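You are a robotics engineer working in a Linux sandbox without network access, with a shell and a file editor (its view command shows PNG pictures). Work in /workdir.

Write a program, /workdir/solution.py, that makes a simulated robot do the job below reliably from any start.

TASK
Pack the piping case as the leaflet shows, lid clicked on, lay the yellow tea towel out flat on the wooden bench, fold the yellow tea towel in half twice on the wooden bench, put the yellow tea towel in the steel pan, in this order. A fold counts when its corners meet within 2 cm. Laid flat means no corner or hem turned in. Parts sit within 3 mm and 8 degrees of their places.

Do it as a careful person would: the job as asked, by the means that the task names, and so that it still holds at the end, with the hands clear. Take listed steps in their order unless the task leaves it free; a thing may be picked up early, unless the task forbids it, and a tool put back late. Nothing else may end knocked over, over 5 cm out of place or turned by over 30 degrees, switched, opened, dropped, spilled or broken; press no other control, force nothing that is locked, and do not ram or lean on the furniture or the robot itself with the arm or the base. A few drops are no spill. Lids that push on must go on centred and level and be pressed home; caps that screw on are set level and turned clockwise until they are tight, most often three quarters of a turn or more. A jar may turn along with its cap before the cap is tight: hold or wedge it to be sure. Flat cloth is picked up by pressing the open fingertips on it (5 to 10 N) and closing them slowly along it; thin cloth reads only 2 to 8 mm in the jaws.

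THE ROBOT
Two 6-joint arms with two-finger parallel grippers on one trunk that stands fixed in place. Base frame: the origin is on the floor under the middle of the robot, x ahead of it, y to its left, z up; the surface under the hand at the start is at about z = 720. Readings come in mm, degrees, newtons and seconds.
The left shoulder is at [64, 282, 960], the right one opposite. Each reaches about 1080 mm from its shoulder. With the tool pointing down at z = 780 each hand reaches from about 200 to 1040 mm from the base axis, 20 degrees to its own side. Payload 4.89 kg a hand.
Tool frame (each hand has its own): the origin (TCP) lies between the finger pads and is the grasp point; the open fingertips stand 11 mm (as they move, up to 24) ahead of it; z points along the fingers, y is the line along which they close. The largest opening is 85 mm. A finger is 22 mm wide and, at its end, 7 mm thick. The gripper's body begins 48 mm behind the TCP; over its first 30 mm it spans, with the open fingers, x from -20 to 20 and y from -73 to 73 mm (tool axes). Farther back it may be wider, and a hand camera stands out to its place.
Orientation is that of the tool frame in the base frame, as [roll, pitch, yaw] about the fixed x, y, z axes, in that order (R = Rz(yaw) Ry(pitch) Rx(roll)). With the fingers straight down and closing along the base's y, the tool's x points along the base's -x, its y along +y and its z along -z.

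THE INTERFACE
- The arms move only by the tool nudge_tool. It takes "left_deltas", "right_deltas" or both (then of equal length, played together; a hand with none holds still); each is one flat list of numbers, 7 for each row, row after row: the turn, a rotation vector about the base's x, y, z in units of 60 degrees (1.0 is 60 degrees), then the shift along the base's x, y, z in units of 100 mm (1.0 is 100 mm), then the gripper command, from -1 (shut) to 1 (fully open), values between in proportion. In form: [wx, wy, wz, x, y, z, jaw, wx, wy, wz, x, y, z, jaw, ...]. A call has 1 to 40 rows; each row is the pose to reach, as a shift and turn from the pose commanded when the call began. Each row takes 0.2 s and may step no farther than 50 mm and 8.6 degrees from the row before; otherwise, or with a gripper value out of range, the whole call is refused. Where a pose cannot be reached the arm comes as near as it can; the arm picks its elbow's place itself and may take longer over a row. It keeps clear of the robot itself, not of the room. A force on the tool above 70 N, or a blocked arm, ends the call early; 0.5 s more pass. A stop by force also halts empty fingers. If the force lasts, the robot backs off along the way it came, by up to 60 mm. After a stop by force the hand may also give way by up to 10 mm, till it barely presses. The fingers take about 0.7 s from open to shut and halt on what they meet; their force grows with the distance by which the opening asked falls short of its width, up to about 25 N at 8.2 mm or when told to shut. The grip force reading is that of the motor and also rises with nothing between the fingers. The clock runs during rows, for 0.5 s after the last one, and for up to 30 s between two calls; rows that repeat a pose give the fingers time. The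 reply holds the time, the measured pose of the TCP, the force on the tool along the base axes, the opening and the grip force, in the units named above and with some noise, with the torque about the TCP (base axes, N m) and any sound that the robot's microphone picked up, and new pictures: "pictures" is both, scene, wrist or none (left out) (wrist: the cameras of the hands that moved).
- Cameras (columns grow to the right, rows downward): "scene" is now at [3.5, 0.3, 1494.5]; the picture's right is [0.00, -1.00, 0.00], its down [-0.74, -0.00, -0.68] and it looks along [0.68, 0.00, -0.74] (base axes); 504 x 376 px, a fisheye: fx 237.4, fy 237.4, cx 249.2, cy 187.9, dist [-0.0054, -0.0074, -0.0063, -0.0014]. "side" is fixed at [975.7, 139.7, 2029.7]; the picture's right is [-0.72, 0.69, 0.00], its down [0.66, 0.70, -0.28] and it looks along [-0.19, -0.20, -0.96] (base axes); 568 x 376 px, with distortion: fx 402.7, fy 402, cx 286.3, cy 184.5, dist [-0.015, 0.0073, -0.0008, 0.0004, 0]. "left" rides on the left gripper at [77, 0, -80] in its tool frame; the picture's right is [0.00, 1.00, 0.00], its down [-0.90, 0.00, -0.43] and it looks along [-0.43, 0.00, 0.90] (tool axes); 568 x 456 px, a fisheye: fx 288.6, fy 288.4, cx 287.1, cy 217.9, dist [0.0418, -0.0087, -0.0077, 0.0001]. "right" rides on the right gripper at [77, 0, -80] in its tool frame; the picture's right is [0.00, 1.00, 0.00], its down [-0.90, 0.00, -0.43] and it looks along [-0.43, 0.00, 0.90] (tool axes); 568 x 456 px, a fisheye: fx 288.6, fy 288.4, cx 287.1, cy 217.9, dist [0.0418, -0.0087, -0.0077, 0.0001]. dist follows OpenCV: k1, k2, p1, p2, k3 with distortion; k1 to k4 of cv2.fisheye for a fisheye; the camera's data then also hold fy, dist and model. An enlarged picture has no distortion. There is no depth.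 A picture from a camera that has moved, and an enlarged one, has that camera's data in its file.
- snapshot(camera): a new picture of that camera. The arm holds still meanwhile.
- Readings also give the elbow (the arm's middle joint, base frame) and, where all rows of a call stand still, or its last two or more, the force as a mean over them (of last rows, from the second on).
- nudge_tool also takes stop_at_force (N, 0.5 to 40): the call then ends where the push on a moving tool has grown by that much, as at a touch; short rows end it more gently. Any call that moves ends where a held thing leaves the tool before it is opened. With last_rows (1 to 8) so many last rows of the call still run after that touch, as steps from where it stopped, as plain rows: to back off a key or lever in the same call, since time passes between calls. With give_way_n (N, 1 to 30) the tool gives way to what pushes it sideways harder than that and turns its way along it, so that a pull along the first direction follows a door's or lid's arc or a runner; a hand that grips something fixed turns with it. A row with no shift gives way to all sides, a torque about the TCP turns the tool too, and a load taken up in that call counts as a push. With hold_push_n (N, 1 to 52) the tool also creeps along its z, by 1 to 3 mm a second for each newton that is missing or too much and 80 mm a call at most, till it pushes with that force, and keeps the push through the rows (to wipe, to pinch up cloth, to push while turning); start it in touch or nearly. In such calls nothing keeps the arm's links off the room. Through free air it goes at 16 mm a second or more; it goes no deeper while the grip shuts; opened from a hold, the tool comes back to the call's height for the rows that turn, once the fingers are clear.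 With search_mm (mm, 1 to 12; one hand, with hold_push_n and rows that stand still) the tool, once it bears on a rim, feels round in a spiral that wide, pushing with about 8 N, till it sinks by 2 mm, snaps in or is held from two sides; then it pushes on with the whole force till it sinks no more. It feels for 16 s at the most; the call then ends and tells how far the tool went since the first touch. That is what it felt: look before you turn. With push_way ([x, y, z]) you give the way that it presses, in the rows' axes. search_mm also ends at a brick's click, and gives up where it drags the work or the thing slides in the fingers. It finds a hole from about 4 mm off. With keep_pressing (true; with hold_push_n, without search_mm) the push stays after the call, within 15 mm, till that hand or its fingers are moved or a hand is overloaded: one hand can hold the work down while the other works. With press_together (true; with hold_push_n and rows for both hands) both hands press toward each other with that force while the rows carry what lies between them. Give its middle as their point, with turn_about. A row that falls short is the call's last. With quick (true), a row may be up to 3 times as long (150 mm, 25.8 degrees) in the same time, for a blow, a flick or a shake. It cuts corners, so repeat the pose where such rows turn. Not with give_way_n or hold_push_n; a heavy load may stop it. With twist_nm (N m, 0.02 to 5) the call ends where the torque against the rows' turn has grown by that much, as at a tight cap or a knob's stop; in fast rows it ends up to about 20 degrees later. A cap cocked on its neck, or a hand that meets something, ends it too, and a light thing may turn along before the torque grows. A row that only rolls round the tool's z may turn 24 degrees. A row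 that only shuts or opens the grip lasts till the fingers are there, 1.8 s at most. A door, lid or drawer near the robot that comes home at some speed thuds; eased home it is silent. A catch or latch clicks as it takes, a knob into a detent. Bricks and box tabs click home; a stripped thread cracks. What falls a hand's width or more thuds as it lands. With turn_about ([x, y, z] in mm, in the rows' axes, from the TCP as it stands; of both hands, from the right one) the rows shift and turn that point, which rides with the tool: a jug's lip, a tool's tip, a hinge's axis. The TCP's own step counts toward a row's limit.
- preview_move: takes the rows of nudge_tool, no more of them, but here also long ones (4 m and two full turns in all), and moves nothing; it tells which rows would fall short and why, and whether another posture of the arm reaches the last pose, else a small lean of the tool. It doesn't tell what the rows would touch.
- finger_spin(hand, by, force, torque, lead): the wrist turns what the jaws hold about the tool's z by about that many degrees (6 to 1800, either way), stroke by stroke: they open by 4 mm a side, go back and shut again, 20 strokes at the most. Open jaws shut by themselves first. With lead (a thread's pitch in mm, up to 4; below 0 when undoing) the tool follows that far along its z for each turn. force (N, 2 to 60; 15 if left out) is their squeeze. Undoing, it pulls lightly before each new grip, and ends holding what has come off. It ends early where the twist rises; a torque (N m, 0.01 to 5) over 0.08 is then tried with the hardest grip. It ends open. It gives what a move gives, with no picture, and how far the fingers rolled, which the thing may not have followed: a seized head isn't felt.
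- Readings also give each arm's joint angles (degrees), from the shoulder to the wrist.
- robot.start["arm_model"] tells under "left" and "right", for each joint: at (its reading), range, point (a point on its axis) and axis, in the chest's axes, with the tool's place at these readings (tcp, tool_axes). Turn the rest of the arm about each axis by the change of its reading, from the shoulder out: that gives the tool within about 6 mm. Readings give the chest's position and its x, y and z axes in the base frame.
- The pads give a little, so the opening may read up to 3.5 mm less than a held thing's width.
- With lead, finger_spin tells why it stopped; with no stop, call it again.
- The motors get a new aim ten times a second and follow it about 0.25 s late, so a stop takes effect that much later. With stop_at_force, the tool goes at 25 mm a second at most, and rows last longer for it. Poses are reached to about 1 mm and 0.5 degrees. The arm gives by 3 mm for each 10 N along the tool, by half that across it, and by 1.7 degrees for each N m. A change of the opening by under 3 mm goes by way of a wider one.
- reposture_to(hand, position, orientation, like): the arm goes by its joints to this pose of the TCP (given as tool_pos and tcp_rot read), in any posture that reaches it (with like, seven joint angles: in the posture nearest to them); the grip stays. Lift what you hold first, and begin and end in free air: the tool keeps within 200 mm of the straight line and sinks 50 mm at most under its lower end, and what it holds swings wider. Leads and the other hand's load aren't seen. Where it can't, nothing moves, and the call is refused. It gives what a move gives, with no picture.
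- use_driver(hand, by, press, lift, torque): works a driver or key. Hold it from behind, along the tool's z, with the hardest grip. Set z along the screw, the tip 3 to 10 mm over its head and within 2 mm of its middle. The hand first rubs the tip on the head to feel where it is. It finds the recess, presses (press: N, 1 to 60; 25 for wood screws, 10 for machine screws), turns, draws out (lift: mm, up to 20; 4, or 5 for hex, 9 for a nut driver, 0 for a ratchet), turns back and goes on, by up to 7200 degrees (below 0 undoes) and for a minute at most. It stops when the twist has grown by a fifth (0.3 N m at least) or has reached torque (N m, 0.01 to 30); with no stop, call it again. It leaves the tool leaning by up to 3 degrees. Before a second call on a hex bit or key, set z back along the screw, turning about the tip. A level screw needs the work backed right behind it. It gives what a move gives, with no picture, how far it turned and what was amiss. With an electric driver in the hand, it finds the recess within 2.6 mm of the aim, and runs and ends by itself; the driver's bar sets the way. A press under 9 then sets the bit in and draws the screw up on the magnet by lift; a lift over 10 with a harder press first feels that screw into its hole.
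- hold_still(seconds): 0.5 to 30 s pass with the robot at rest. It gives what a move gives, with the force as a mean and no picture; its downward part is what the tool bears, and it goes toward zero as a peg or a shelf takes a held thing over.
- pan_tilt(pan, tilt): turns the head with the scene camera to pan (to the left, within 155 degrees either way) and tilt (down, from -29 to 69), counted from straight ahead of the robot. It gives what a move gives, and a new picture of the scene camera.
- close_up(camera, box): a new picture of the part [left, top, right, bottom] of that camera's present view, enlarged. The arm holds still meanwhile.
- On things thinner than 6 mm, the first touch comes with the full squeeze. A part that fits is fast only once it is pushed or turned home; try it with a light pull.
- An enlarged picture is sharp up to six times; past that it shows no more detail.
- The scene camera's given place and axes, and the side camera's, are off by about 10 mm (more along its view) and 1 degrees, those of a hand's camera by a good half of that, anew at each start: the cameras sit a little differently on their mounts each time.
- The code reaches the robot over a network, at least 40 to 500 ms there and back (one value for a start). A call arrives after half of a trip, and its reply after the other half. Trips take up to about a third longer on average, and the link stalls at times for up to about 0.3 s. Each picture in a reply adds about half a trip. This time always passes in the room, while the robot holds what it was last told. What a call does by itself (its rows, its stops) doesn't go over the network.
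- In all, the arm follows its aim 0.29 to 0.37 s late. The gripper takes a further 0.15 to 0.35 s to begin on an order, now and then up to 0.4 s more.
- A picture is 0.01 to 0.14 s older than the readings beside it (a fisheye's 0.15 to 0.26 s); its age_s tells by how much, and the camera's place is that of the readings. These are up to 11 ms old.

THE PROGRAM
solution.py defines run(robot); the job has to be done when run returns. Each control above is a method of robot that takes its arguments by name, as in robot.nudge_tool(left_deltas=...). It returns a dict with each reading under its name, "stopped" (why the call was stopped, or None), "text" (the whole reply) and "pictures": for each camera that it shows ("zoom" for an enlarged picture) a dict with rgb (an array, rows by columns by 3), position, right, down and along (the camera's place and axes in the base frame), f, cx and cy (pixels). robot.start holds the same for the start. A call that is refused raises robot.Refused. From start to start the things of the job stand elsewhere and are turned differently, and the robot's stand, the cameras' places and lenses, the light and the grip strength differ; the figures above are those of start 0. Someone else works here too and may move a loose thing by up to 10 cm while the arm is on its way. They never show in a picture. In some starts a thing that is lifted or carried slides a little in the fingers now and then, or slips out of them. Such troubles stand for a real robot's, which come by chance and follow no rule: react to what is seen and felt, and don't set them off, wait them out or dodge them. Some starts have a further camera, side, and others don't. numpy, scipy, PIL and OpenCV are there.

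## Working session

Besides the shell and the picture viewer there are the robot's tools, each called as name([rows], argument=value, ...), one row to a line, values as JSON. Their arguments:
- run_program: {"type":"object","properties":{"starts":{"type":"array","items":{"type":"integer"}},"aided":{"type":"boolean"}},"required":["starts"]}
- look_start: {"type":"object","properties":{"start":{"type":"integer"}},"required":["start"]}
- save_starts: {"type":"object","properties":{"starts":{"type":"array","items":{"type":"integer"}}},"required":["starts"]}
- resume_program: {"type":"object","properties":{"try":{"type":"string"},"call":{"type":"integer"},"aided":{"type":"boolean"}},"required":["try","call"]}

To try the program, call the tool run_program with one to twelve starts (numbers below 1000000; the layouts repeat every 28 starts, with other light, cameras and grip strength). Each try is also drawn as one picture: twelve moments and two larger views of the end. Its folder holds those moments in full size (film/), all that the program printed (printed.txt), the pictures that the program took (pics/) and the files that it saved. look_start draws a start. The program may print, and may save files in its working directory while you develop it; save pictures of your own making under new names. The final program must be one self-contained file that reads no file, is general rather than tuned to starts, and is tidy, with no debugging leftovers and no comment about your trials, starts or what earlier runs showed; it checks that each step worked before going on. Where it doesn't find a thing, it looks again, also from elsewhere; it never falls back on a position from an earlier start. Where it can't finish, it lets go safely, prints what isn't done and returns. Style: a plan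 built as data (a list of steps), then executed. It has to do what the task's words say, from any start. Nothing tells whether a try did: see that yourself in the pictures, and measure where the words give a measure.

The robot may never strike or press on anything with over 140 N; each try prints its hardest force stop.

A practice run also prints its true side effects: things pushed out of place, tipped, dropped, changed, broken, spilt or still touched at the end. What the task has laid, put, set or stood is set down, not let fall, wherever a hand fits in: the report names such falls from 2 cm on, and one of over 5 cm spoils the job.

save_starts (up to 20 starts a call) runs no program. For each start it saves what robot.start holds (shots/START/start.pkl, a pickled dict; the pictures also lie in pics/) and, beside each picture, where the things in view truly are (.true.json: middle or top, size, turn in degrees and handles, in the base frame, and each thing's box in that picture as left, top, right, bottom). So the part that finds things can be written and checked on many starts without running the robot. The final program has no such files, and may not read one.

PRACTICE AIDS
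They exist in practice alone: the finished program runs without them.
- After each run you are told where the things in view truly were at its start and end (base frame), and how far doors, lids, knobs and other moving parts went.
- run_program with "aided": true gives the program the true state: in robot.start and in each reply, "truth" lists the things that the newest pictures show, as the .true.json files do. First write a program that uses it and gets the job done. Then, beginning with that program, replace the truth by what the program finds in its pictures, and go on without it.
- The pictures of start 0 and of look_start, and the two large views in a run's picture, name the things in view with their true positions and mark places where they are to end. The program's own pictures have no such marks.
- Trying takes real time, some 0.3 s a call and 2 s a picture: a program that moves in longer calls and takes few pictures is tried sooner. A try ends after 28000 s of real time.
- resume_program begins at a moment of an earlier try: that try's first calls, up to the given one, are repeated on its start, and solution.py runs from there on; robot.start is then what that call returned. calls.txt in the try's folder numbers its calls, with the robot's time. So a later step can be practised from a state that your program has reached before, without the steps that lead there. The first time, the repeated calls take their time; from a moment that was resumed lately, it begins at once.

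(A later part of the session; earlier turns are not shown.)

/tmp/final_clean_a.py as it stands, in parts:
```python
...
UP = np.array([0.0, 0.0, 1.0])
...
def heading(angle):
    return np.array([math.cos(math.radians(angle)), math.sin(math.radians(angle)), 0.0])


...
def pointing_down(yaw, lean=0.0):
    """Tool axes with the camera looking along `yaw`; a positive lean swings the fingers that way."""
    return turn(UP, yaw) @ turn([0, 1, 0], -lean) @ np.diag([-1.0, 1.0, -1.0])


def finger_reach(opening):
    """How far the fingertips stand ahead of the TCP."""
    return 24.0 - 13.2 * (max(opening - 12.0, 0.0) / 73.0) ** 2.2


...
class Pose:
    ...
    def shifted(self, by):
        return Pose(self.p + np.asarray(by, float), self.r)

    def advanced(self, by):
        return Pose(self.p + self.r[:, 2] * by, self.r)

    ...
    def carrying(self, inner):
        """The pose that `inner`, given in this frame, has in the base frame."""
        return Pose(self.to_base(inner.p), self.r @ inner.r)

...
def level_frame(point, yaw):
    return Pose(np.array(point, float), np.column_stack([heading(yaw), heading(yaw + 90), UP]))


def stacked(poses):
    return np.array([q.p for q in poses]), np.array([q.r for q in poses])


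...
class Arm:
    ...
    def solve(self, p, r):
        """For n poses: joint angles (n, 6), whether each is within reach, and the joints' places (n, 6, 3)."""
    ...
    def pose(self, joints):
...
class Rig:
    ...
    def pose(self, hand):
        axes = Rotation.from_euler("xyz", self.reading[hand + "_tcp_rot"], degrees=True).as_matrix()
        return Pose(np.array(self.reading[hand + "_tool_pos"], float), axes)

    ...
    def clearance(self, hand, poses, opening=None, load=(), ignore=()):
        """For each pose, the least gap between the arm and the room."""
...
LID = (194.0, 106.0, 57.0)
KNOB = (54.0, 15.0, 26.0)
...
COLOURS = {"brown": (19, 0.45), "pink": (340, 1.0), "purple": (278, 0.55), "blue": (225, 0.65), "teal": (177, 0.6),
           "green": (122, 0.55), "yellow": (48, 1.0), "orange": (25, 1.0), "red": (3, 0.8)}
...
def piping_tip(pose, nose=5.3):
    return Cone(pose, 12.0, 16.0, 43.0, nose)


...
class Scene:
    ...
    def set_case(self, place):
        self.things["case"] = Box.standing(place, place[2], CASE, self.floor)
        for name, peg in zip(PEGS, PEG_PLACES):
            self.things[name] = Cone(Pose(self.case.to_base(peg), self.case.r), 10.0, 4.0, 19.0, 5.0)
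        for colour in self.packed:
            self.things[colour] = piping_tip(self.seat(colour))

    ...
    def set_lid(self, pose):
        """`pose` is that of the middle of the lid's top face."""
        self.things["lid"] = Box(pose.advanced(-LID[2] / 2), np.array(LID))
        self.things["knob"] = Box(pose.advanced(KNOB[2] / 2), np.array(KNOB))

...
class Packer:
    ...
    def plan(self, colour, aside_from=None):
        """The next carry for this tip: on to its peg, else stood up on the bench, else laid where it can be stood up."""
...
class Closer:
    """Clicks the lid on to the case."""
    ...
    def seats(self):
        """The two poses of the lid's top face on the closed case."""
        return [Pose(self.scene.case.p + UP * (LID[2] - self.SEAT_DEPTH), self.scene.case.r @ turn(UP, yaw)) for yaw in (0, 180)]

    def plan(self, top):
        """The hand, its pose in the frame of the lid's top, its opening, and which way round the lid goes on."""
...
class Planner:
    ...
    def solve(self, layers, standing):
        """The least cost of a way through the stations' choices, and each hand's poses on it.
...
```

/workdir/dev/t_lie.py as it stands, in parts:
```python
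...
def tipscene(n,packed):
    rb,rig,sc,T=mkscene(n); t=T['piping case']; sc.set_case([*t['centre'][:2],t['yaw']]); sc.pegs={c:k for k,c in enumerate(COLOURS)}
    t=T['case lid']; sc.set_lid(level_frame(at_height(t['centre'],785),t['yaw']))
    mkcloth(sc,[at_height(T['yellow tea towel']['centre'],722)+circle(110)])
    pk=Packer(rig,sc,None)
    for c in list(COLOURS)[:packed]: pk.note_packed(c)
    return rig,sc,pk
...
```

```bash
cd /workdir && cat src/j_hands.py
```

```text
# ---------------------------------------------------------------- handling cloth

class TooThin(Missed):
    """A pinch has left a layer of cloth behind."""


class ClothHands:
    """Looks at the towel, pinches it up, carries it and lays it down."""

    def __init__(self, rig, scene):
        self.rig, self.scene, self.planner = rig, scene, Planner(rig)
        self.holding, self.pinched, self.lumps = {}, {}, []

    @property
    def cloth(self):
        return self.scene.things["towel"]

    def watch(self, place=None):
        """The towel's outline. While a hand holds the towel, one picture of the given place has to do."""
        rig, views, cloth = self.rig, [], None
        place = self.cloth.middle if place is None else place
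        for _ in range(1 if self.holding else 3):
            view = rig.look_at(place, 330.0 if self.holding else 440.0, [hand for hand in HANDS if hand not in self.holding], aim=12.0)
            views += [view] if view else []
            cloth = self.scene.find_towel(views) if views else None
            if cloth is None or cloth.sure.mean() > 0.995:
                break
            place = (cloth.middle + cloth.outline[~cloth.sure].mean(0)) / 2
        if cloth is None and not self.holding:
            cloth = self.scene.find_towel(self.scene.overview())
        if cloth is None:
            raise (Missed if self.holding else Failed)("the towel is not in sight")
        if self.scene.is_closed:
            self.scene.find_pan(views, 0.7, self.scene.things["pan"].pose.p)
            self.scene.follow_closed_case(views)
        return cloth

    def placements(self, taken, needed, wanted, turn_step, cell):
        """Frames on the bench, spread evenly, in which the `needed` rectangle is free: each with a cost that is low
        where the `wanted` one has room to spare. A rectangle is given as where it begins and ends along x, and its width."""
        def rim(begin, end, width):
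            corners = np.array([[begin, -width / 2, 0], [end, -width / 2, 0], [end, width / 2, 0], [begin, width / 2, 0]])
            return np.vstack([np.linspace(a, b, 6, endpoint=False) for a, b in zip(corners, np.roll(corners, -1, 0))])

        bench, found = self.scene.bench, {}
        places = np.array([(back - BENCH[0] / 2, left, 0) for back in range(14, 470, 8) for left in range(-440, 441, 8)], float)
        origins = bench.pose.to_base(places) * [1, 1, 0] + UP * self.scene.floor
        for yaw in bench.yaw + np.arange(0, 360, turn_step):
            axes = level_frame(np.zeros(3), yaw)
            usable = np.flatnonzero(taken.plan_distance(origins[:, None] + axes.to_base(rim(*needed))).min(1) > 4)
            spare = taken.plan_distance(origins[usable, None] + axes.to_base(rim(*wanted)))
            costs = np.clip(24 - spare.min(1), 0, 30) + 0.8 * np.clip(-spare, 0, 80).mean(1)
            for cost, k in sorted(zip(costs, usable), key=lambda entry: entry[0]):
                found.setdefault((yaw, *((places[k, :2] + [BENCH[0] / 2, cell / 2]) // cell)), (level_frame(origins[k], yaw), cost))
        return list(found.values())

    def run_in_over_edge(self, frame, width):
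        """How far short of this frame hanging cloth is clear of the bench's front edge; None if that is no way to it."""
        back = self.scene.bench.pose.to_local(frame.to_base([[0, -width / 2, 0], [0, width / 2, 0]]))[:, 0] + BENCH[0] / 2
        outward = frame.r[:, 0] @ self.scene.bench.pose.r[:, 0]
        return (back.max() + 40) / outward if outward > 0.93 and back.min() < 60 else None

    # ---- pinching

    def touch_down(self, hand, tool, opening):
        """Lowers the open fingertips till they bear; tells at which height the tool then is."""
        rig = self.rig
        rig.move({hand: [tool.shifted(UP * 18)]}, 30.0, opening, settle=1)
        rig.move({hand: [tool.shifted(UP * -8)]}, 4.0, stop_at_force=4.0)
        return rig.pose(hand).p[2]

    def nip(self, hand, tool, opening, force):
        """Presses the open fingertips on the cloth and closes them slowly; tells how thick the cloth between them is."""
        rig = self.rig
        tool = Pose(at_height(tool.p, self.touch_down(hand, tool, opening)), tool.r)
        rig.play({hand: [(tool, width) for width in (opening, *np.linspace(opening, 8, int(opening / 6)))]}, **pressing(force))
        rig.jaws([hand], 0.0, **pressing(force))
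        for _ in range(3):
            if rig.squeeze(hand) < 17:
                rig.play({hand: [(rig.pose(hand).shifted(UP * 1.5), 3.5)]})
                rig.jaws([hand], 0.0)
        return rig.width(hand)

    def smooth_out(self, hand, opening, creep=np.zeros(3)):
        """Opens the fingers while they bear on the cloth, which spreads the ridge that they have made."""
        rig = self.rig
        with contextlib.suppress(Dropped):
            rig.move({hand: [rig.pose(hand).shifted(UP * -14)]}, 3.0, stop_at_force=2.5)
            rig.play({hand: [(rig.pose(hand).shifted(creep * share), opening * share) for share in np.linspace(0, 1.2, 10).clip(0, 1)]},
                     **pressing(3.5))
        rig.jaws([hand], opening)

    def displacement(self, hand, around, radius):
        """How far the towel's outline near a point has moved since it was last watched."""
        sheet = Sheet.around(at_height(around, self.cloth.middle[2]), (2 * radius + 40,) * 2, 2.0)
        newer = Cloth.find(self.scene.without([self.rig.look(hand)], "leaflet", "case", "lid"), sheet)
        shift = newer and self.cloth.shift_to(newer, sheet.frame.p, radius)
        if shift is None:
            raise Displaced("the towel is not where it was")
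        return shift

    def hover(self, hand, scheme):
        """Brings the hand over its pinch and makes sure that the towel is still there; tells the tool's pose for the pinch."""
        aim, tool = scheme.pinches[hand], scheme.lifting[hand][0]
        try:
            self.rig.travel(hand, tool.shifted(UP * HOVER), opening=aim.opening, settle=1)
        except Blocked:
            self.planner.refused[hand].append(tool)
            raise
        if scheme.at_corners:
            return tool.shifted(self.displacement(hand, aim.point + heading(aim.yaw) * 20, 65.0))
        if not self.holding and np.linalg.norm(self.displacement(hand, aim.point, 230.0)) > 9:
            raise Displaced("the towel is not where it was")
        return tool

    def pinch(self, hand, aim, tool):
        """Pinches the cloth up from above; tells whether the fingers hold it. A lump in it, which may be a tip, is left alone."""
        rig, (least, most), harder, deeper = self.rig, aim.thickness, 0, 0
        for attempts_left in (3, 2, 1, 0):
            opening, width = aim.opening + 4 * harder, 0.0
            with contextlib.suppress(Dropped):
                width = self.nip(hand, tool.shifted(heading(aim.yaw) * -deeper), opening, aim.force + 1.4 * min(harder, 2))
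                log('  PINCH',hand,3-attempts_left,width,rig.squeeze(hand),harder,aim.force)
            if width > 17 and not self.scene.is_closed:
                self.lumps.append(aim.point)
                rig.jaws([hand], opening, over=2, wait=1)
                return False
            if width > (least if attempts_left else HELD_WIDTH) and (width < most or attempts_left < 2):
                return True
            harder, deeper = harder + (1 if width < most else -1), deeper + 4 * (width < ONE_LAYER[0])
            if rig.width(hand) > HELD_WIDTH:
                self.smooth_out(hand, opening)
            rig.jaws([hand], rig.width(hand) + 8, wait=1)
            rig.shift(hand, UP * 25, speed=15.0)
        return False

    def gather(self, hand, aim, tool):
        """Sweeps the edges of a stack of layers against the finger that pins it, and lifts them a little;
        tells whether the fingers hold them all. If they do not, the stack is let down again."""
        def pose(width, height=None):
            axes = turn(np.cross(UP, aim.anchor), -min(math.degrees(math.atan(5 / (width + 7))), 12)) @ tool.r
            point = tool.advanced(finger_reach(aim.opening)).p + aim.anchor * (aim.opening - width) / 2 - axes[:, 2] * finger_reach(width)
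            return Pose(at_height(point, height or point[2]), axes)

        rig, widths = self.rig, np.linspace(aim.opening, 12, int(aim.opening / 6))
        height = self.touch_down(hand, pose(aim.opening), aim.opening)
        rig.play({hand: [(pose(width, height), width) for width in (aim.opening, *widths)]}, **pressing(aim.force))
        rig.jaws([hand], 0.0, **pressing(aim.force))
        shut = rig.pose(hand)
        log('  GATHER',hand,rig.width(hand),rig.squeeze(hand))
        with contextlib.suppress(Dropped):
            rig.move({hand: [shut.shifted(UP * 20), shut.shifted(UP * 55 + aim.anchor * 12)]}, 12.0, settle=2)
            if self.holds_all(hand, aim):
                return True
            rig.move({hand: [shut.shifted(UP * 20), shut.shifted(UP * 3)]}, 12.0)
        rig.jaws([hand], RELEASE_OPENING, over=3)
        return False

    def holds_all(self, hand, aim):
        """Whether the bench is bare where the corner of the stack lay that the hand has just lifted."""
        view = self.rig.look(hand)
        across, along = np.meshgrid(np.arange(13 - aim.opening / 2, aim.opening / 2 - 14), np.arange(-45.0, 25.0))
        strip = aim.point + across[..., None] * aim.anchor + along[..., None] * heading(aim.yaw)
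        covered = np.mean(view.sample(yellow_cloth(view).astype(np.float32), view.project(strip)) > 0.5)
        log('  BARE',round(covered,3),self.rig.width(hand))
        return self.rig.width(hand) > aim.thickness[0] and covered < 0.03

    def take(self, hand, scheme):
        aim = scheme.pinches[hand]
        if not (self.pinch if aim.anchor is None else self.gather)(hand, aim, self.hover(hand, scheme)):
            self.rig.rise([hand], self.scene.floor + 110)
            raise Missed("the fingers do not get hold of the towel")
        self.holding[hand], self.pinched[hand] = scheme.flips[hand], aim.point
        if aim.both_layers and self.rig.width(hand) < TWO_LAYERS:
            raise TooThin("the fingers have got only the upper layer")

    def check_holds(self):
        if any(self.rig.width(hand) < HELD_WIDTH for hand in self.holding):
            raise Dropped("the towel has left the fingers")

    def smooth_corner(self, hand, onward):
        """Lets go of a corner that has come down on the free bench, and strokes it out."""
        rig = self.rig
        aim = Aim.of(rig.pose(hand), self.holding[hand])
        for creep in np.outer([1, 0.6, 0], onward * 32 + heading(aim.yaw) * 5) if aim.point[2] < self.scene.floor + 22 else ():
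            ends = [rig.pose(hand).shifted(creep)]
            if self.scene.taken().plan_distance(aim.point + creep + onward * 26) > 0 and rig.arms[hand].fits(ends)[0] \
                    and rig.clearance(hand, ends, RELEASE_OPENING, ignore=Planner.IGNORED)[0] > 7:
                log('  SMOOTH',hand,round(np.linalg.norm(creep)))
                return self.smooth_out(hand, RELEASE_OPENING, creep)

    def release(self, hands, scheme=None):
        """Lets go, in the way that the scheme just followed calls for."""
        rig, lay = self.rig, scheme and scheme.lay
        for hand in hands if lay and lay.hem_leads else ():
            self.smooth_corner(hand, lay.frame.r[:, 0])
        rig.jaws(hands, lay.opening if lay else RELEASE_OPENING, over=3, wait=1)
        self.holding = {hand: flip for hand, flip in self.holding.items() if hand not in hands}
        if lay and lay.lean:
            rig.move(scheme.leaving, 8.0)
        rig.rise(hands, max(self.scene.floor + 120, *(rig.pose(hand).p[2] + 30 for hand in hands)))

    # ---- carrying

    @property
    def span(self):
        return dist(*(self.rig.fingertips(hand) for hand in HANDS))

    def stretch(self, longest):
        """Moves the hands apart till the cloth between them is taut."""
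        rig, apart = self.rig, unit(self.rig.fingertips("left") - self.rig.fingertips("right"))
        goals = {}
        for hand, side in zip(HANDS, (1, -1)):
            poses = [rig.pose(hand).shifted(apart * side * by) for by in np.linspace(0, max(longest - self.span, 10) / 2, 12)]
            usable = rig.arms[hand].fits(poses) & (rig.clearance(hand, poses, ignore=Planner.IGNORED) > 12)
            goals[hand] = [poses[int(np.argmin(np.append(usable[1:], False)))]]
        with contextlib.suppress(OutOfReach):
            rig.move(goals, 2.5, stop_at_force=2.5)

    def replan(self, schemes, middle, taut):
        """The first of the schemes from where the hands are now, or else the best of the others that holds the cloth alike.
        Once the cloth is taut, its span tells which of them fit it: a pleat may shorten it, but it hardly stretches."""
        def misfit(scheme):
            return max(scheme.hang.span - span, 3 * (span - scheme.hang.span))

        first, measured = schemes[0], taut and len(self.holding) == 2
        span = self.span if measured else first.hang.span
        alike = [replace(scheme, pinches={}) for scheme in schemes if scheme.hang.sides == first.hang.sides]
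        limit = min(map(misfit, alike)) + 1
        for slack in (2 + 2 * first.hang.loose, 28):
            fitting = [replace(scheme, hang=scheme.hang.spanning(span - slack)) if measured else scheme
                       for scheme in alike if misfit(scheme) < limit]
            scheme = misfit(first) < limit and self.planner.work_out(fitting[0], middle, self.holding)
            scheme = scheme or self.planner.choose(fitting, middle, self.holding)
            if scheme:
                return scheme
        raise Blocked("there is no way to lay the towel down")

    def lift(self, schemes, middle, speed, spares=()):
        """Takes the towel up, over `middle`, by the best of these schemes, and tells which that is.
        The `spares` are for the case that it turns out to hang otherwise than thought."""
        rig = self.rig
        scheme = self.planner.choose(schemes, middle, self.holding)
        if scheme is None:
            raise Unreachable("the hands have no way to take the towel")
        log('SCHEME',round(scheme.cost),{h:(np.round(a.point).astype(int).tolist(),round(a.yaw)) for h,a in scheme.pinches.items()},np.round(self.scene.bench.pose.to_local(scheme.lay.frame.p)[:2]+[347,0]),round(wrap(bearing(scheme.lay.frame.r[:,0])-self.scene.bench.yaw)),'edge' if scheme.lay.over_edge else '',scheme.lay.height,round(scheme.hang.span),{h[0]:[round(tilt_of(-q.r[:,2])) for q in scheme.lifting[h]+scheme.laying[h]] for h in scheme.lifting})
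        for hand in set(HANDS) - set(scheme.lifting):
            rig.park(hand)
        for hand in scheme.pinches:
            self.take(hand, scheme)
        if scheme.pinches:
            scheme = self.replan([scheme, *schemes], middle, not scheme.hang.loose)
        rig.move(scheme.lifting, speed, settle=2)
        if scheme.hang.loose:
            self.check_holds()
            self.stretch(max(option.hang.span for option in [scheme, *spares]) + 34)
            log('  span',round(self.span),'expected',round(scheme.hang.span))
            log('PEEK','taut')
            scheme = self.replan([scheme, *schemes, *spares], np.mean([rig.fingertips(hand) for hand in HANDS], 0), True)
            rig.move(scheme.lifting, speed, settle=1)
        self.check_holds()
        return scheme

    def lay(self, scheme, speed):
        self.rig.move(scheme.laying, speed, settle=1)
        log('PEEK','laid' if len(self.holding)==2 and scheme.lay.height<40 else '')
        self.check_holds()
```

```bash
cd /workdir; cat dev/t_kin.py | head -60; grep -n "def tipscene" -A40 dev/*.py | head -70; tail -30 runs/033_start245/log.txt | cut -c1-220
```

```text
"""offline kinematic test of the towel pipeline with ideal cloth: python dev/t_kin.py N..."""
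import sys
VERB='-v' in sys.argv
OUT=[]
V=dict(back=12,hem=45,lean1=50,lean2=48,force2=8.4,step=5.5,open=64,force4=8)
def log(*a):
    OUT.append(' '.join(map(str,a)))
    if VERB: print(*a)
exec(open('/workdir/dev/lib.py').read())
np.set_printoptions(suppress=True,linewidth=200,precision=1)
class KinRobot:
    def __init__(s,n):
        s.start=start(n); s.r=dict(s.start); s.time=0; s.rig=None; s.mingap=999; s.minclear=999; s.layers=0
    def nudge_tool(s,pictures=None,**kw):
        rig=s.rig; r=dict(s.r); tr={}
        for h in HANDS:
            if h+'_deltas' not in kw: continue
            D=np.reshape(kw[h+'_deltas'],(-1,7)); P=rig.pose(h)
            st=np.diff(np.vstack([np.zeros(7),D]),axis=0)
            assert np.linalg.norm(st[:,3:6],axis=1).max()<=.5001 and max(np.linalg.norm(turn_between(rotation(a*60),rotation(b*60))) for a,b in zip(np.vstack([np.zeros(3),D[:-1,:3]]),D[:,:3]))<=8.6,('step',st)
            tr[h]=[Pose(P.p+d[3:6]*100,rotation(d[:3]*60)@P.r) for d in D]
            if 'stop_at_force' in kw:
                if len([k for k in kw if 'deltas' in k])==2: pass
                else: tr[h]=[q for q in tr[h] if q.advanced(finger_reach(rig.opening[h])).p[2]-11*abs(q.r[2,0])>720] or [P]
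        if len(tr)==2 and 'stop_at_force' in kw:
            ok=[k for k in range(len(tr['left'])) if dist(tr['left'][k].advanced(24).p,tr['right'][k].advanced(24).p)<=s.span] or [0]
            tr={h:tr[h][:ok[-1]+1] for h in tr}
        for h in tr:
            J,f,_=rig.arms[h].solve(*stacked(tr[h])); a=rig.arms[h]
            if not ((J>=a.low-[3,3,9,4,8,3])&(J<=a.high+[3,3,9,4,8,3])).all(): log('!! unreachable row',h,np.round(J[~f][0]))
            c=rig.clearance(h,tr[h],ignore=('bench','towel')).min(); s.minclear=min(s.minclear,c)
            if c<6: log('!! close',h,round(c),[n for n in rig.things if n!='towel' and rig.clearance(h,tr[h],ignore=('bench','towel',n)).min()>c+.1],len(tr[h]),np.round(tr[h][-1].p),rig.spread(h))
            Q=tr[h][-1]; w=(np.reshape(kw[h+'_deltas'],(-1,7))[-1,6]+1)*42.5
            r[h+'_tool_pos']=Q.p.tolist(); r[h+'_tcp_rot']=Rotation.from_matrix(Q.r).as_euler('xyz',degrees=True).tolist(); r[h+'_gripper_width']=max(w,{0:2.4,1:4.5,2:9.}[s.layers]); r[h+'_finger_force']=25.
        g=rig.arm_gap(tr); s.mingap=min(s.mingap,g.min())
        if g.min()<9:
            import traceback; log('!! gap',round(g.min()),int(g.argmin()),len(g),[f.name for f in traceback.extract_stack()[-7:-2]])
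        pass; s.time+=.2*len(next(iter(tr.values())))+.8
        r['stopped']=None; r['text']=''; s.r=r; return r
def mkscene(n):
    rb=KinRobot(n); rig=Rig(rb); rb.rig=rig; sc=Scene(rig); T=truth(n); B=T['wooden bench']; yaw=B['yaw']-90; yaw=wrap(yaw,180) if abs(wrap(yaw,180))<44 else 45
    sc.bench=Box.standing(B['top'],yaw,BENCH,719); F=level_frame(at_height(B['top'],720)-heading(yaw)*347.5,yaw)
    t=T['piping case']; sc.things['case']=Box.standing(t['centre'],t['yaw'],CASE,720); sc.set_lid(level_frame(at_height(t['centre'],783),t['yaw']))
    t=T['towel pan']; b=Box.standing(t['top'],t['yaw'],PAN,720); sc.things['pan']=Tray(b.pose,b.size)
    sc.things['board']=Box.standing(F.to_base([314,335,0]),yaw,BOARD,720)
    foot=level_frame(F.to_base([448,70,0]),yaw); face=foot.r@turn([0,1,0],27); sl=265/math.cos(math.radians(27))
    sc.things['leaflet']=Box(Pose(foot.p+face@[10,0,sl/2],face),np.array([20.,480,sl])); sc.things["leaflet's back"]=Box.standing(foot.to_base([158,0,0]),yaw,(70,480,265),720)
    for nm,sd in (('fl',1),('fr',-1)): sc.things[nm]=Box.standing(sc.bench.pose.to_base([0,sd*1005,0]),yaw,(855,800,50),720)
    sc.things['behind']=Box.standing(sc.bench.pose.to_base([BENCH[0]/2+270,0,0]),yaw,(600,2000,420),720)
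    for h in HANDS:
        Q=rig.resting_pose(h); rb.r[h+'_tool_pos']=Q.p.tolist(); rb.r[h+'_tcp_rot']=Rotation.from_matrix(Q.r).as_euler('xyz',degrees=True).tolist()
    rig.reading=rb.r
    return rb,rig,sc,T
def mkcloth(sc,polys):
    sh=sc.area(2.0); sh.frame.p[2]=722; m=np.zeros(sh.shape,np.uint8)
    for P in polys: cv2.fillPoly(m,[np.int32(sh.to_pixels(np.array(P))*16)],1,shift=4)
    sc.things['towel']=Cloth(sh,m>0,np.ones(sh.shape,bool),[]); return sc.things['towel']
Cloth.roughness=Cloth.bluntness=lambda *a:1.0
ClothHands.holds_all=lambda *a:True; Folder.pan_has_moved=lambda *a:"-M" in sys.argv
Cloth.edge_on_top=lambda s,c:0.006*((c.point[1]>s.middle[1])==('-L' in sys.argv))
dev/t_lie.py:5:def tipscene(n,packed):
dev/t_lie.py-6-    rb,rig,sc,T=mkscene(n); t=T['piping case']; sc.set_case([*t['centre'][:2],t['yaw']]); sc.pegs={c:k for k,c in enumerate(COLOURS)}
dev/t_lie.py-7-    t=T['case lid']; sc.set_lid(level_frame(at_height(t['centre'],785),t['yaw']))
dev/t_lie.py-8-    mkcloth(sc,[at_height(T['yellow tea towel']['centre'],722)+circle(110)])
dev/t_lie.py-9-    pk=Packer(rig,sc,None)
dev/t_lie.py-10-    for c in list(COLOURS)[:packed]: pk.note_packed(c)
dev/t_lie.py-11-    return rig,sc,pk
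dev/t_lie.py-12-TW=("towel",)
dev/t_lie.py-13-def desc(c): return 'NONE' if c is None else ('peg' if c.spot is None else 'spot')+c.hand[0]+str(round(c.cost))
dev/t_lie.py-14-def why(pk,c):
dev/t_lie.py-15-    up=Pose(np.array([0, 0, finger_reach(24) + 3]), pointing_down(0)); se=[h for h in HANDS if np.isfinite(pk.seating(h,c,up)[0])]
dev/t_lie.py-16-    return f"NONE(g{[len(pk.best_grips(h,c,31.,TW)) for h in HANDS]},se{len(se)},sp{len(pk.free_spots(c,se)) if se else 0})".replace(' ','')
dev/t_lie.py-17-if __name__=='__main__' and 'one' in _a:
dev/t_lie.py-18-    rig,sc,pk=tipscene(21,3); sc.things['blue']=resting_tip([463,600],45+12,103,728); print(desc(pk.plan('blue')))
dev/t_lie.py-19-    for h in HANDS: print(h,{k:round(v[0]) for k,v in pk.best_grips(h,'blue',()).items()})
dev/t_lie.py-20-for n in [int(a) for a in _a[1:] if a.isdigit()]:
dev/t_lie.py-21-    rng=np.random.default_rng(n); out={'case':[],'near':[]}; t0=time.time()
dev/t_lie.py-22-    for where in ['case']*6+['near']*8:
dev/t_lie.py-23-        packed=rng.integers(0,9); rig,sc,pk=tipscene(n,packed); c=list(COLOURS)[packed]
dev/t_lie.py-24-        for _ in range(5000):
dev/t_lie.py-25-            xy=sc.case.to_base([*rng.uniform(-1,1,2)*([95,50] if where=='case' else [230,330]),0])
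dev/t_lie.py-26-            if (sc.support(xy)=='case')!=(where=='case') or not sc.on_bench(30)(xy): continue
dev/t_lie.py-27-            tip=resting_tip(xy,rng.uniform(0,360),103,sc.ground(xy)); P=np.vstack([tip.corners(),tip.pose.to_base(circle(8.5,30))])
dev/t_lie.py-28-            if min(th.distance(P+UP*.5).min() for k,th in sc.things.items() if k!='towel')>0 and sc.things['towel'].plan_distance(xy)>20: break
dev/t_lie.py-29-        sc.things[c]=tip; r=pk.plan(c); out[where].append(desc(r) if r else why(pk,c))
dev/t_lie.py-30-    print(n,*out['case'],'|',*out['near'],round(time.time()-t0),flush=True)
#1990 t0 r4060 snaps left  taken:
#1991 t3532 r4061 nudge  l2 [381.8, 547.4, 839.4] F[0.5, 0.4, 0.6] w84.9 g0.0 
#1992 t0 r4062 snaps left  taken:
  casefit [-5.  -2.5  1. ] 0.98 0.53
#1993 t3535 r4064 nudge  l10 [576.3, 760.2, 889.5] F[0.1, 0.0, 0.3] w84.9 g0.1 
#1994 t0 r4065 snaps left  taken:
#1995 t3539 r4067 nudge  l15 [525.6, 824.6, 892.9] F[-0.1, 0.7, 0.6] w84.9 g0.1 
#1996 t0 r4068 snaps left  taken:
  lidfit [ 2.2  2.2 -0.7 -0.4  0.3 -0. ] 0.95 0.99
MISSED Blocked('no hand can take the lid to the case')
#1997 t3545 r4071 nudge  l22 [894.8, 141.3, 1050.8] F[0.1, 0.4, 0.4] w84.9 g0.0 
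#1998 t0 r4072 snaps left  taken:
#1999 t3550 r4074 nudge  l21 [959.7, 279.5, 1024.9] F[0.0, 0.8, 0.2] w84.9 g0.1 
#2000 t0 r4075 snaps left  taken:
#2001 t3554 r4077 nudge  l14 [835.0, 589.4, 1053.0] F[-0.3, -0.2, 0.1] w84.9 g0.1 
#2002 t0 r4078 snaps left  taken:
#2003 t3557 r4079 nudge  l9 [682.0, 411.8, 1048.1] F[1.3, 0.1, 0.2] w84.9 g0.1 
#2004 t0 r4080 snaps left  taken:
#2005 t3560 r4082 nudge  l12 [418.1, 669.7, 1049.6] F[0.6, -0.7, -0.3] w84.9 g0.0 
#2006 t0 r4083 snaps left  taken:
#2007 t3563 r4085 nudge  l9 [593.6, 840.7, 1047.8] F[0.1, -0.2, 0.3] w84.9 g0.1 
#2008 t0 r4086 snaps left  taken:
  box (215.0, 275.0, 40.0) 0.79 white
  box (194.0, 106.0, 57.0) 0.96 pale
#2009 t3568 r4090 nudge  l12 [386.0, 548.8, 862.9] F[0.3, 0.4, 1.1] w84.9 g0.0 
#2010 t0 r4091 snaps left  taken:
#2011 t3570 r4092 nudge  l2 [381.8, 548.3, 857.8] F[1.4, 0.3, -0.8] w84.9 g0.1 
#2012 t0 r4093 snaps left  taken:
FAILED Failed('the lid is not on the case')
#2013 t3572 r4094 nudge  l8 [388.0, 589.3, 1129.2] F[-0.1, -1.1, 0.3] w84.9 g0.1 
```

```bash
cd /workdir && ls runs/033_start242/ runs/033_start242/film | head -50; grep -n "PLAN\|MISSED\|=====\|lidfit" runs/033_start242/log.txt | head -50 | cut -c1-200
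```

```text
runs/033_start242/:
calls.txt
film
film.png
log.txt
pics
printed.txt
shots.jsonl
solution.py

runs/033_start242/film:
00_0s.png
01_102s.png
02_206s.png
03_326s.png
04_623s.png
05_956s.png
06_1311s.png
07_1799s.png
08_2463s.png
09_2876s.png
10_3362s.png
11_3859s.png
1:===== find the things of the job
34:===== put the brown tip on its peg
38:PLAN brown left 71 [-0.07 -0.3  -0.95] [602.21959859  70.11679898 720.        ] -72.0
58:PLAN brown left 4 [ 0.  0. -1.] None None
80:===== put the pink tip on its peg
83:PLAN pink left 5 [ 0.  0. -1.] None None
105:===== put the purple tip on its peg
108:PLAN purple left 5 [ 0.  0. -1.] None None
130:===== put the blue tip on its peg
133:PLAN blue left 8 [ 0.  0. -1.] None None
155:===== put the teal tip on its peg
158:PLAN teal left 5 [ 0.  0. -1.] None None
180:===== put the green tip on its peg
183:PLAN green left 4 [ 0.  0. -1.] None None
205:===== put the yellow tip on its peg
208:PLAN yellow left 4 [ 0.  0. -1.] None None
230:===== put the orange tip on its peg
233:PLAN orange left 59 [ 0.01 -0.31 -0.95] [642.86910133 430.63395242 720.        ] -72.0
253:PLAN orange left 5 [ 0.  0. -1.] None None
275:===== put the red tip on its peg
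278:MISSED Missed('the red tip is not where it was')
308:PLAN red left 5 [ 0.  0. -1.] None None
330:===== click the lid on
339:  lidfit [-9.3 -3.6  5.3 10.8  5.2  0.1] 0.24 0.95
340:MISSED Displaced('the lid is not where it was')
368:  lidfit [23.6 -8.3 -7.4  4.1 21.3  4.3] 0.35 1.0
369:MISSED Displaced('the lid is not where it was')
397:  lidfit [22.9 -4.3 -5.3  5.5 20.3  7.1] 0.29 1.0
398:MISSED Displaced('the lid is not where it was')
426:  lidfit [40.1 -2.1  3.5 18.9 20.7  7.1] 0.36 0.92
427:MISSED Displaced('the lid is not where it was')
455:  lidfit [23.5 -4.1 -4.2  6.1 21.5  7.5] 0.33 1.0
456:MISSED Displaced('the lid is not where it was')
478:===== click the lid on
486:  lidfit [23.7 -3.5 -4.5  5.6 20.8  7.1] 0.32 1.0
487:MISSED Displaced('the lid is not where it was')
515:  lidfit [21.9 -6.4 -7.1  4.4 21.4  6.2] 0.32 1.0
516:MISSED Displaced('the lid is not where it was')
544:  lidfit [27.  -4.7  8.2 15.5 13.2  7.1] 0.33 0.94
545:MISSED Displaced('the lid is not where it was')
573:  lidfit [22.2 -6.  -6.9  3.7 21.   6.7] 0.32 1.0
574:MISSED Displaced('the lid is not where it was')
602:  lidfit [23.7 -4.3 -4.6  5.7 21.   6.8] 0.32 1.0
603:MISSED Displaced('the lid is not where it was')
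625:===== click the lid on
633:  lidfit [22.1 -9.7 -8.8  4.  20.9  3.9] 0.33 1.0
634:MISSED Displaced('the lid is not where it was')
662:  lidfit [41.8 -6.6 -0.9 18.2 20.7  5.2] 0.34 0.94
663:MISSED Displaced('the lid is not where it was')
691:  lidfit [29.9 -4.3  7.3 16.7 16.   6.8] 0.33 0.93
```

View /workdir/runs/033_start242/film.png

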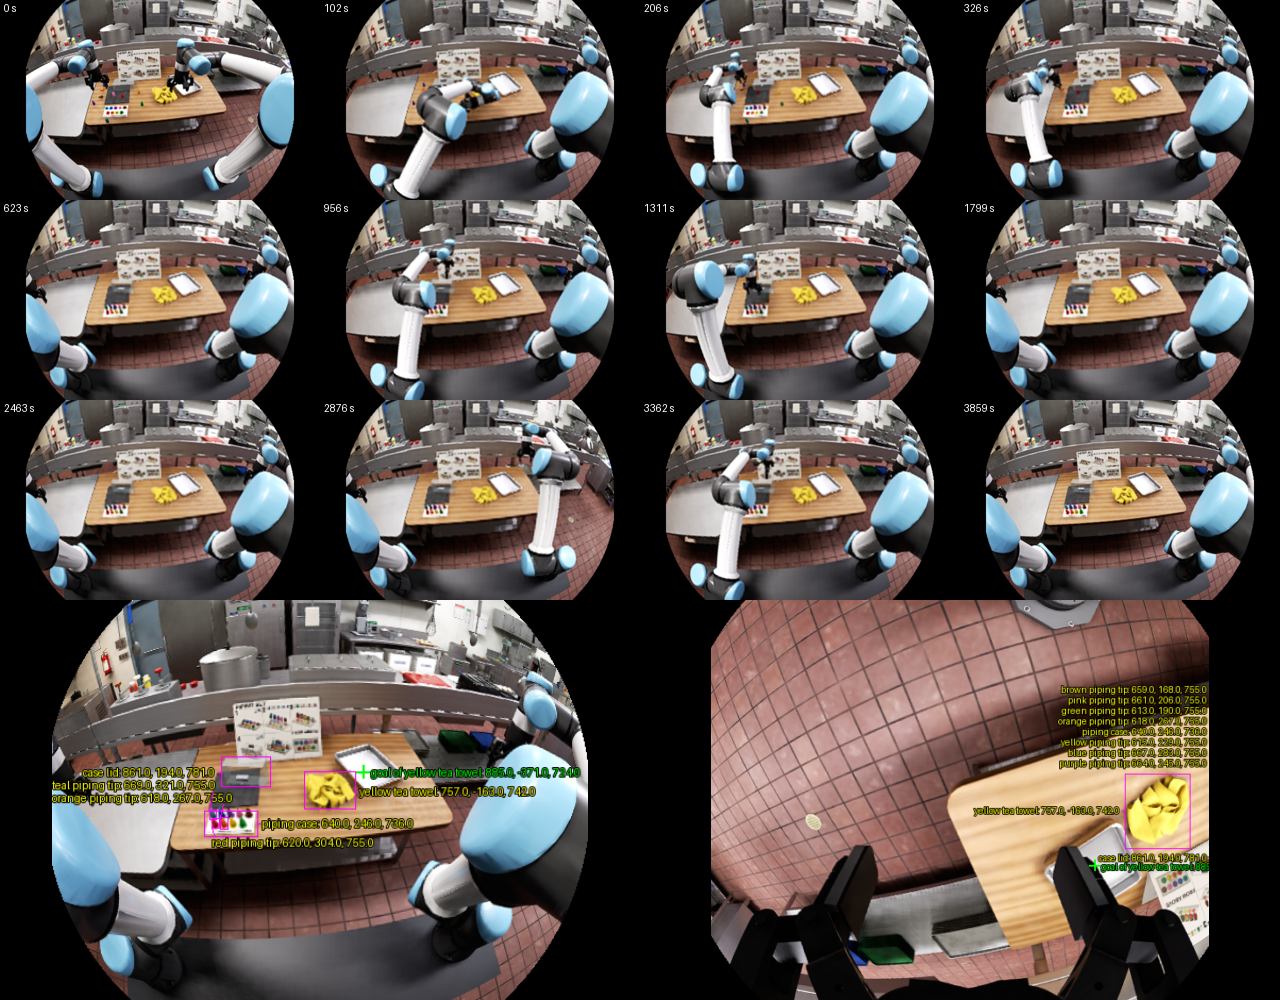

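```bash
cd /workdir && sed -n 275,342p runs/033_start242/log.txt | cut -c1-170; cat > /tmp/l1.py <<'EOF'
import sys
sys.argv=['x']
src=open('/workdir/dev/t_lie.py').read()
exec(src)
rig,sc,pk=tipscene(21,9)
sc.set_lid(level_frame(np.array([515,767,785.]),148)); sc.set_case([324,524,-39])
for c,k in zip(COLOURS,range(9)): sc.things[c]=piping_tip(sc.seat(c))
cl=Closer(rig,sc); top=sc.things['lid'].pose.advanced(LID[2]/2)
try: print(cl.plan(top))
except Blocked as e: print(e)
hand='left'
for yaw, lean in [(yaw, 0) for yaw in (0, 180)] + [(yaw, lean) for yaw in (90, 270) for lean in range(0, 40, 12)]:
    width = KNOB[1] if yaw % 180 == 0 else KNOB[0]
    axes = pointing_down(yaw, lean)
    grip = Pose(UP * (2.0 + 11 * abs(axes[2, 0])) + heading(yaw) * 9 * abs(axes[2, 0]), axes).advanced(-finger_reach(width))
    for way, seat in enumerate(cl.seats()):
        tools = [place.shifted(UP * lift).carrying(grip) for place in (top, seat) for lift in (0, cl.LIFT)]
        joints, fits, _ = rig.arms[hand].solve(*stacked(tools))
        gap = rig.clearance(hand, tools, width + 20, ignore=("lid", "knob", *COLOURS))
        print(yaw,lean,way,fits,np.round(gap),np.round(joints[[0,2],5]))
print(KNOB,LID,rig.arms[hand].low,rig.arms[hand].high)
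EOF
timeout 100 python /tmp/l1.py; grep -n "box\|FURN\|furn" runs/033_start245/log.txt | sort | uniq -c | sort -rn | head -5
```

```text
===== put the red tip on its peg
#208 t381 r579 nudge  l13 [844.2, 177.4, 844.5] F[-0.8, 0.5, -0.3] w85.2 g0.1 
#209 t0 r581 snaps left  taken:
MISSED Missed('the red tip is not where it was')
#210 t384 r582 nudge  l7 [697.2, 228.3, 868.4] F[0.4, 1.0, 0.5] w85.2 g0.1 
#211 t0 r584 snaps left  taken:
  casefit [-0.2  0.2 -0. ] 1.0 0.63
  incase red 0.1 [80. 24. 10.]
#212 t386 r586 nudge  l6 [639.3, 297.9, 853.4] F[-0.1, 0.4, 0.7] w85.2 g0.0 
#213 t0 r587 snaps left  taken:
  seated red [-4.  -8.3  4.5] 0.48 1.0
#214 t390 r590 nudge  l13 [388.9, 590.4, 1129.1] F[-0.1, -0.6, 0.4] w85.2 g0.1 
#215 t394 r593 nudge  r13 [778.1, -475.9, 1049.7] F[-0.1, 0.1, 0.7] w85.4 g0.0 
#216 t0 r594 snaps right  taken:
#217 t396 r596 nudge  r6 [878.2, -474.0, 1042.5] F[-0.2, 0.2, 0.0] w85.4 g0.1 
#218 t0 r597 snaps right  taken:
#219 t399 r600 nudge  r12 [875.0, -84.1, 1040.7] F[-0.3, -0.1, 0.6] w85.4 g0.0 
#220 t0 r601 snaps right  taken:
#221 t402 r603 nudge  r8 [770.5, -105.1, 1050.2] F[0.2, -0.5, 0.6] w85.4 g0.1 
#222 t0 r605 snaps right  taken:
#223 t407 r608 nudge  r18 [389.2, -590.7, 1130.3] F[0.5, 0.4, -0.1] w85.4 g0.1 
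#224 t411 r611 nudge  l15 [769.4, 283.4, 1051.2] F[-0.4, 0.3, 0.4] w85.2 g0.0 
#225 t0 r612 snaps left  taken:
#226 t413 r613 nudge  l6 [870.0, 287.0, 1041.4] F[0.6, -0.4, 0.8] w85.2 g0.0 
#227 t0 r615 snaps left  taken:
  box (215.0, 275.0, 40.0) 0.85 white
  box (194.0, 106.0, 57.0) 0.71 white
#228 t418 r619 nudge  l9 [697.7, 228.2, 859.8] F[-0.5, 0.3, -0.9] w85.2 g0.0 
#229 t0 r620 snaps left  taken:
#230 t419 r621 nudge  l2 [698.1, 229.7, 859.0] F[-0.1, 0.9, -0.1] w85.2 g0.1 
#231 t0 r623 snaps left  taken:
#232 t422 r625 nudge  l8 [905.9, 253.8, 846.7] F[-0.1, 0.1, 1.4] w85.2 g0.2 
#233 t0 r626 snaps left  taken:
PLAN red left 5 [ 0.  0. -1.] None None
#234 t426 r630 nudge  l6 [846.0, 241.0, 804.3] F[-1.0, 0.8, 5.4] w37.5 g0.1 
#235 t0 r632 snaps left  taken:
#236 t427 r634 nudge  l1 [844.8, 241.7, 789.8] F[-0.8, -0.7, 1.0] w36.5 g0.1 
#237 t430 r637 nudge  l8 [842.7, 242.0, 755.1] F[-1.1, -0.2, -0.2] w36.5 g0.0 
#238 t432 r639 nudge  l2 [842.6, 242.0, 754.9] F[-0.15, -0.07, -0.07] w26.4 g0.0 
#239 t434 r641 nudge  l3 [842.6, 242.0, 754.9] F[-0.1, 0.09, -0.08] w23.6 g23.9 
#240 t436 r644 nudge  l5 [841.5, 242.1, 802.8] F[0.0, 0.6, 0.5] w23.6 g23.8 
#241 t0 r645 snaps left  taken:
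  inhand ([0.0, 0.4, 0.0, -0.0], 0.84) ([-0.1, 0.4, 0.7, -1.8], 0.88) ([0.1, 0.4, 0.3, -2.4], 0.86)
#242 t440 r650 nudge  l14 [616.8, 304.7, 808.0] F[0.3, 0.1, -0.5] w23.6 g23.6 
#243 t0 r651 snaps left  taken:
  inhand ([0.0, -0.5, 0.0, -0.0], 0.8) ([-0.3, -0.6, 0.9, -1.4], 0.85) ([-0.3, -0.6, 1.0, -2.5], 0.84)
  casefit [ 0.7  1.  -0.7] 1.0 0.14
#244 t442 r653 nudge  l3 [618.6, 306.8, 785.5] F[0.9, -0.2, 0.2] w23.6 g23.8 
#245 t443 r655 nudge  l4 [618.4, 306.8, 766.6] F[0.4, -0.9, 0.0] w23.6 g24.2 
#246 t446 r660 nudge  l10 [618.6, 306.7, 761.0] F[-1.0, 0.5, 2.4] w23.6 g23.9 stopped in row 10 (left hand): the force on the tool changed
  short 0.4
#247 t448 r662 nudge  l3 [618.6, 306.7, 761.0] F[-0.02, -0.03, 0.12] w31.8 g0.0 
#248 t450 r664 nudge  l6 [619.4, 305.4, 808.9] F[-0.1, 0.4, 0.1] w31.8 g0.1 
#249 t0 r665 snaps left  taken:
  seated red [-3.9 -1.8  5.5] 0.71 1.0
===== click the lid on
#250 t453 r667 nudge  l9 [696.4, 231.8, 839.9] F[-0.8, 0.4, 0.8] w85.3 g0.1 
#251 t0 r669 snaps left  taken:
  casefit [-1.3 -1.6 -0.1] 0.99 0.56
#252 t457 r673 nudge  l16 [915.7, 133.2, 890.2] F[-0.1, -0.5, -0.3] w85.3 g0.2 
#253 t0 r675 snaps left  taken:
#254 t463 r681 nudge  l22 [922.8, 212.8, 888.6] F[0.0, -0.5, -0.3] w85.3 g0.2 
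#255 t466 r686 nudge  l11 [916.3, 246.1, 890.8] F[0.6, -0.2, 0.4] w85.3 g0.1 
#256 t0 r688 snaps left  taken:
  lidfit [-9.3 -3.6  5.3 10.8  5.2  0.1] 0.24 0.95
MISSED Displaced('the lid is not where it was')
#257 t471 r694 nudge  l19 [389.7, 591.1, 1130.3] F[-0.3, -1.4, -0.4] w85.3 g0.1 
#258 t474 r699 nudge  r13 [778.4, -474.4, 1050.3] F[-0.2, -1.1, -0.3] w85.4 g0.1 
no hand can take the lid to the case
0 0 0 [ True  True False  True] [60. 88. 34. 86.] [ 97. -89.]
0 0 1 [ True  True False  True] [60. 88. 34. 86.] [97. 91.]
180 0 0 [ True  True False  True] [60. 88. 34. 86.] [-83.  91.]
180 0 1 [ True  True False  True] [60. 88. 34. 86.] [-83. -89.]
90 0 0 [False False False  True] [64. 88. 44. 88.] [-173.    1.]
90 0 1 [False False False False] [64. 88. 44. 88.] [-173. -179.]
90 12 0 [False False False False] [64. 81. 48. 68.] [-174.    2.]
90 12 1 [False False False False] [64. 81. 45. 88.] [-174. -179.]
90 24 0 [False False False False] [59. 70. 48. 61.] [-175.    2.]
90 24 1 [False False False False] [59. 70. 45. 88.] [-175. -179.]
90 36 0 [False False False False] [ 44.  63. -67.  88.] [-175.    3.]
90 36 1 [False False False False] [44. 63. 45. 88.] [-175. -179.]
270 0 0 [ True  True False False] [64. 88. 44. 88.] [   7. -179.]
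270 0 1 [ True  True False  True] [64. 88. 44. 88.] [7. 1.]
270 12 0 [ True  True False False] [65. 88. 45. 88.] [   8. -179.]
270 12 1 [ True  True False False] [65. 88. 48. 68.] [8. 2.]
270 24 0 [ True  True False False] [65. 88. 45. 88.] [   8. -179.]
270 24 1 [ True  True False False] [65. 88. 48. 61.] [8. 2.]
270 36 0 [ True  True False False] [65. 88. 45. 88.] [   8. -179.]
270 36 1 [ True  True False False] [ 65.  88. -67.  88.] [8. 3.]
(54.0, 15.0, 26.0) (194.0, 106.0, 57.0) [-167.  -92.   14.  -62.   18. -172.] [167. 109. 152. 269. 158. 172.]
      1 976:  box (194.0, 106.0, 57.0) 0.96 pale
      1 975:  box (215.0, 275.0, 40.0) 0.79 white
      1 949:  box (194.0, 106.0, 57.0) 0.96 pale
      1 948:  box (215.0, 275.0, 40.0) 0.78 white
      1 922:  box (194.0, 106.0, 57.0) 0.96 pale
```

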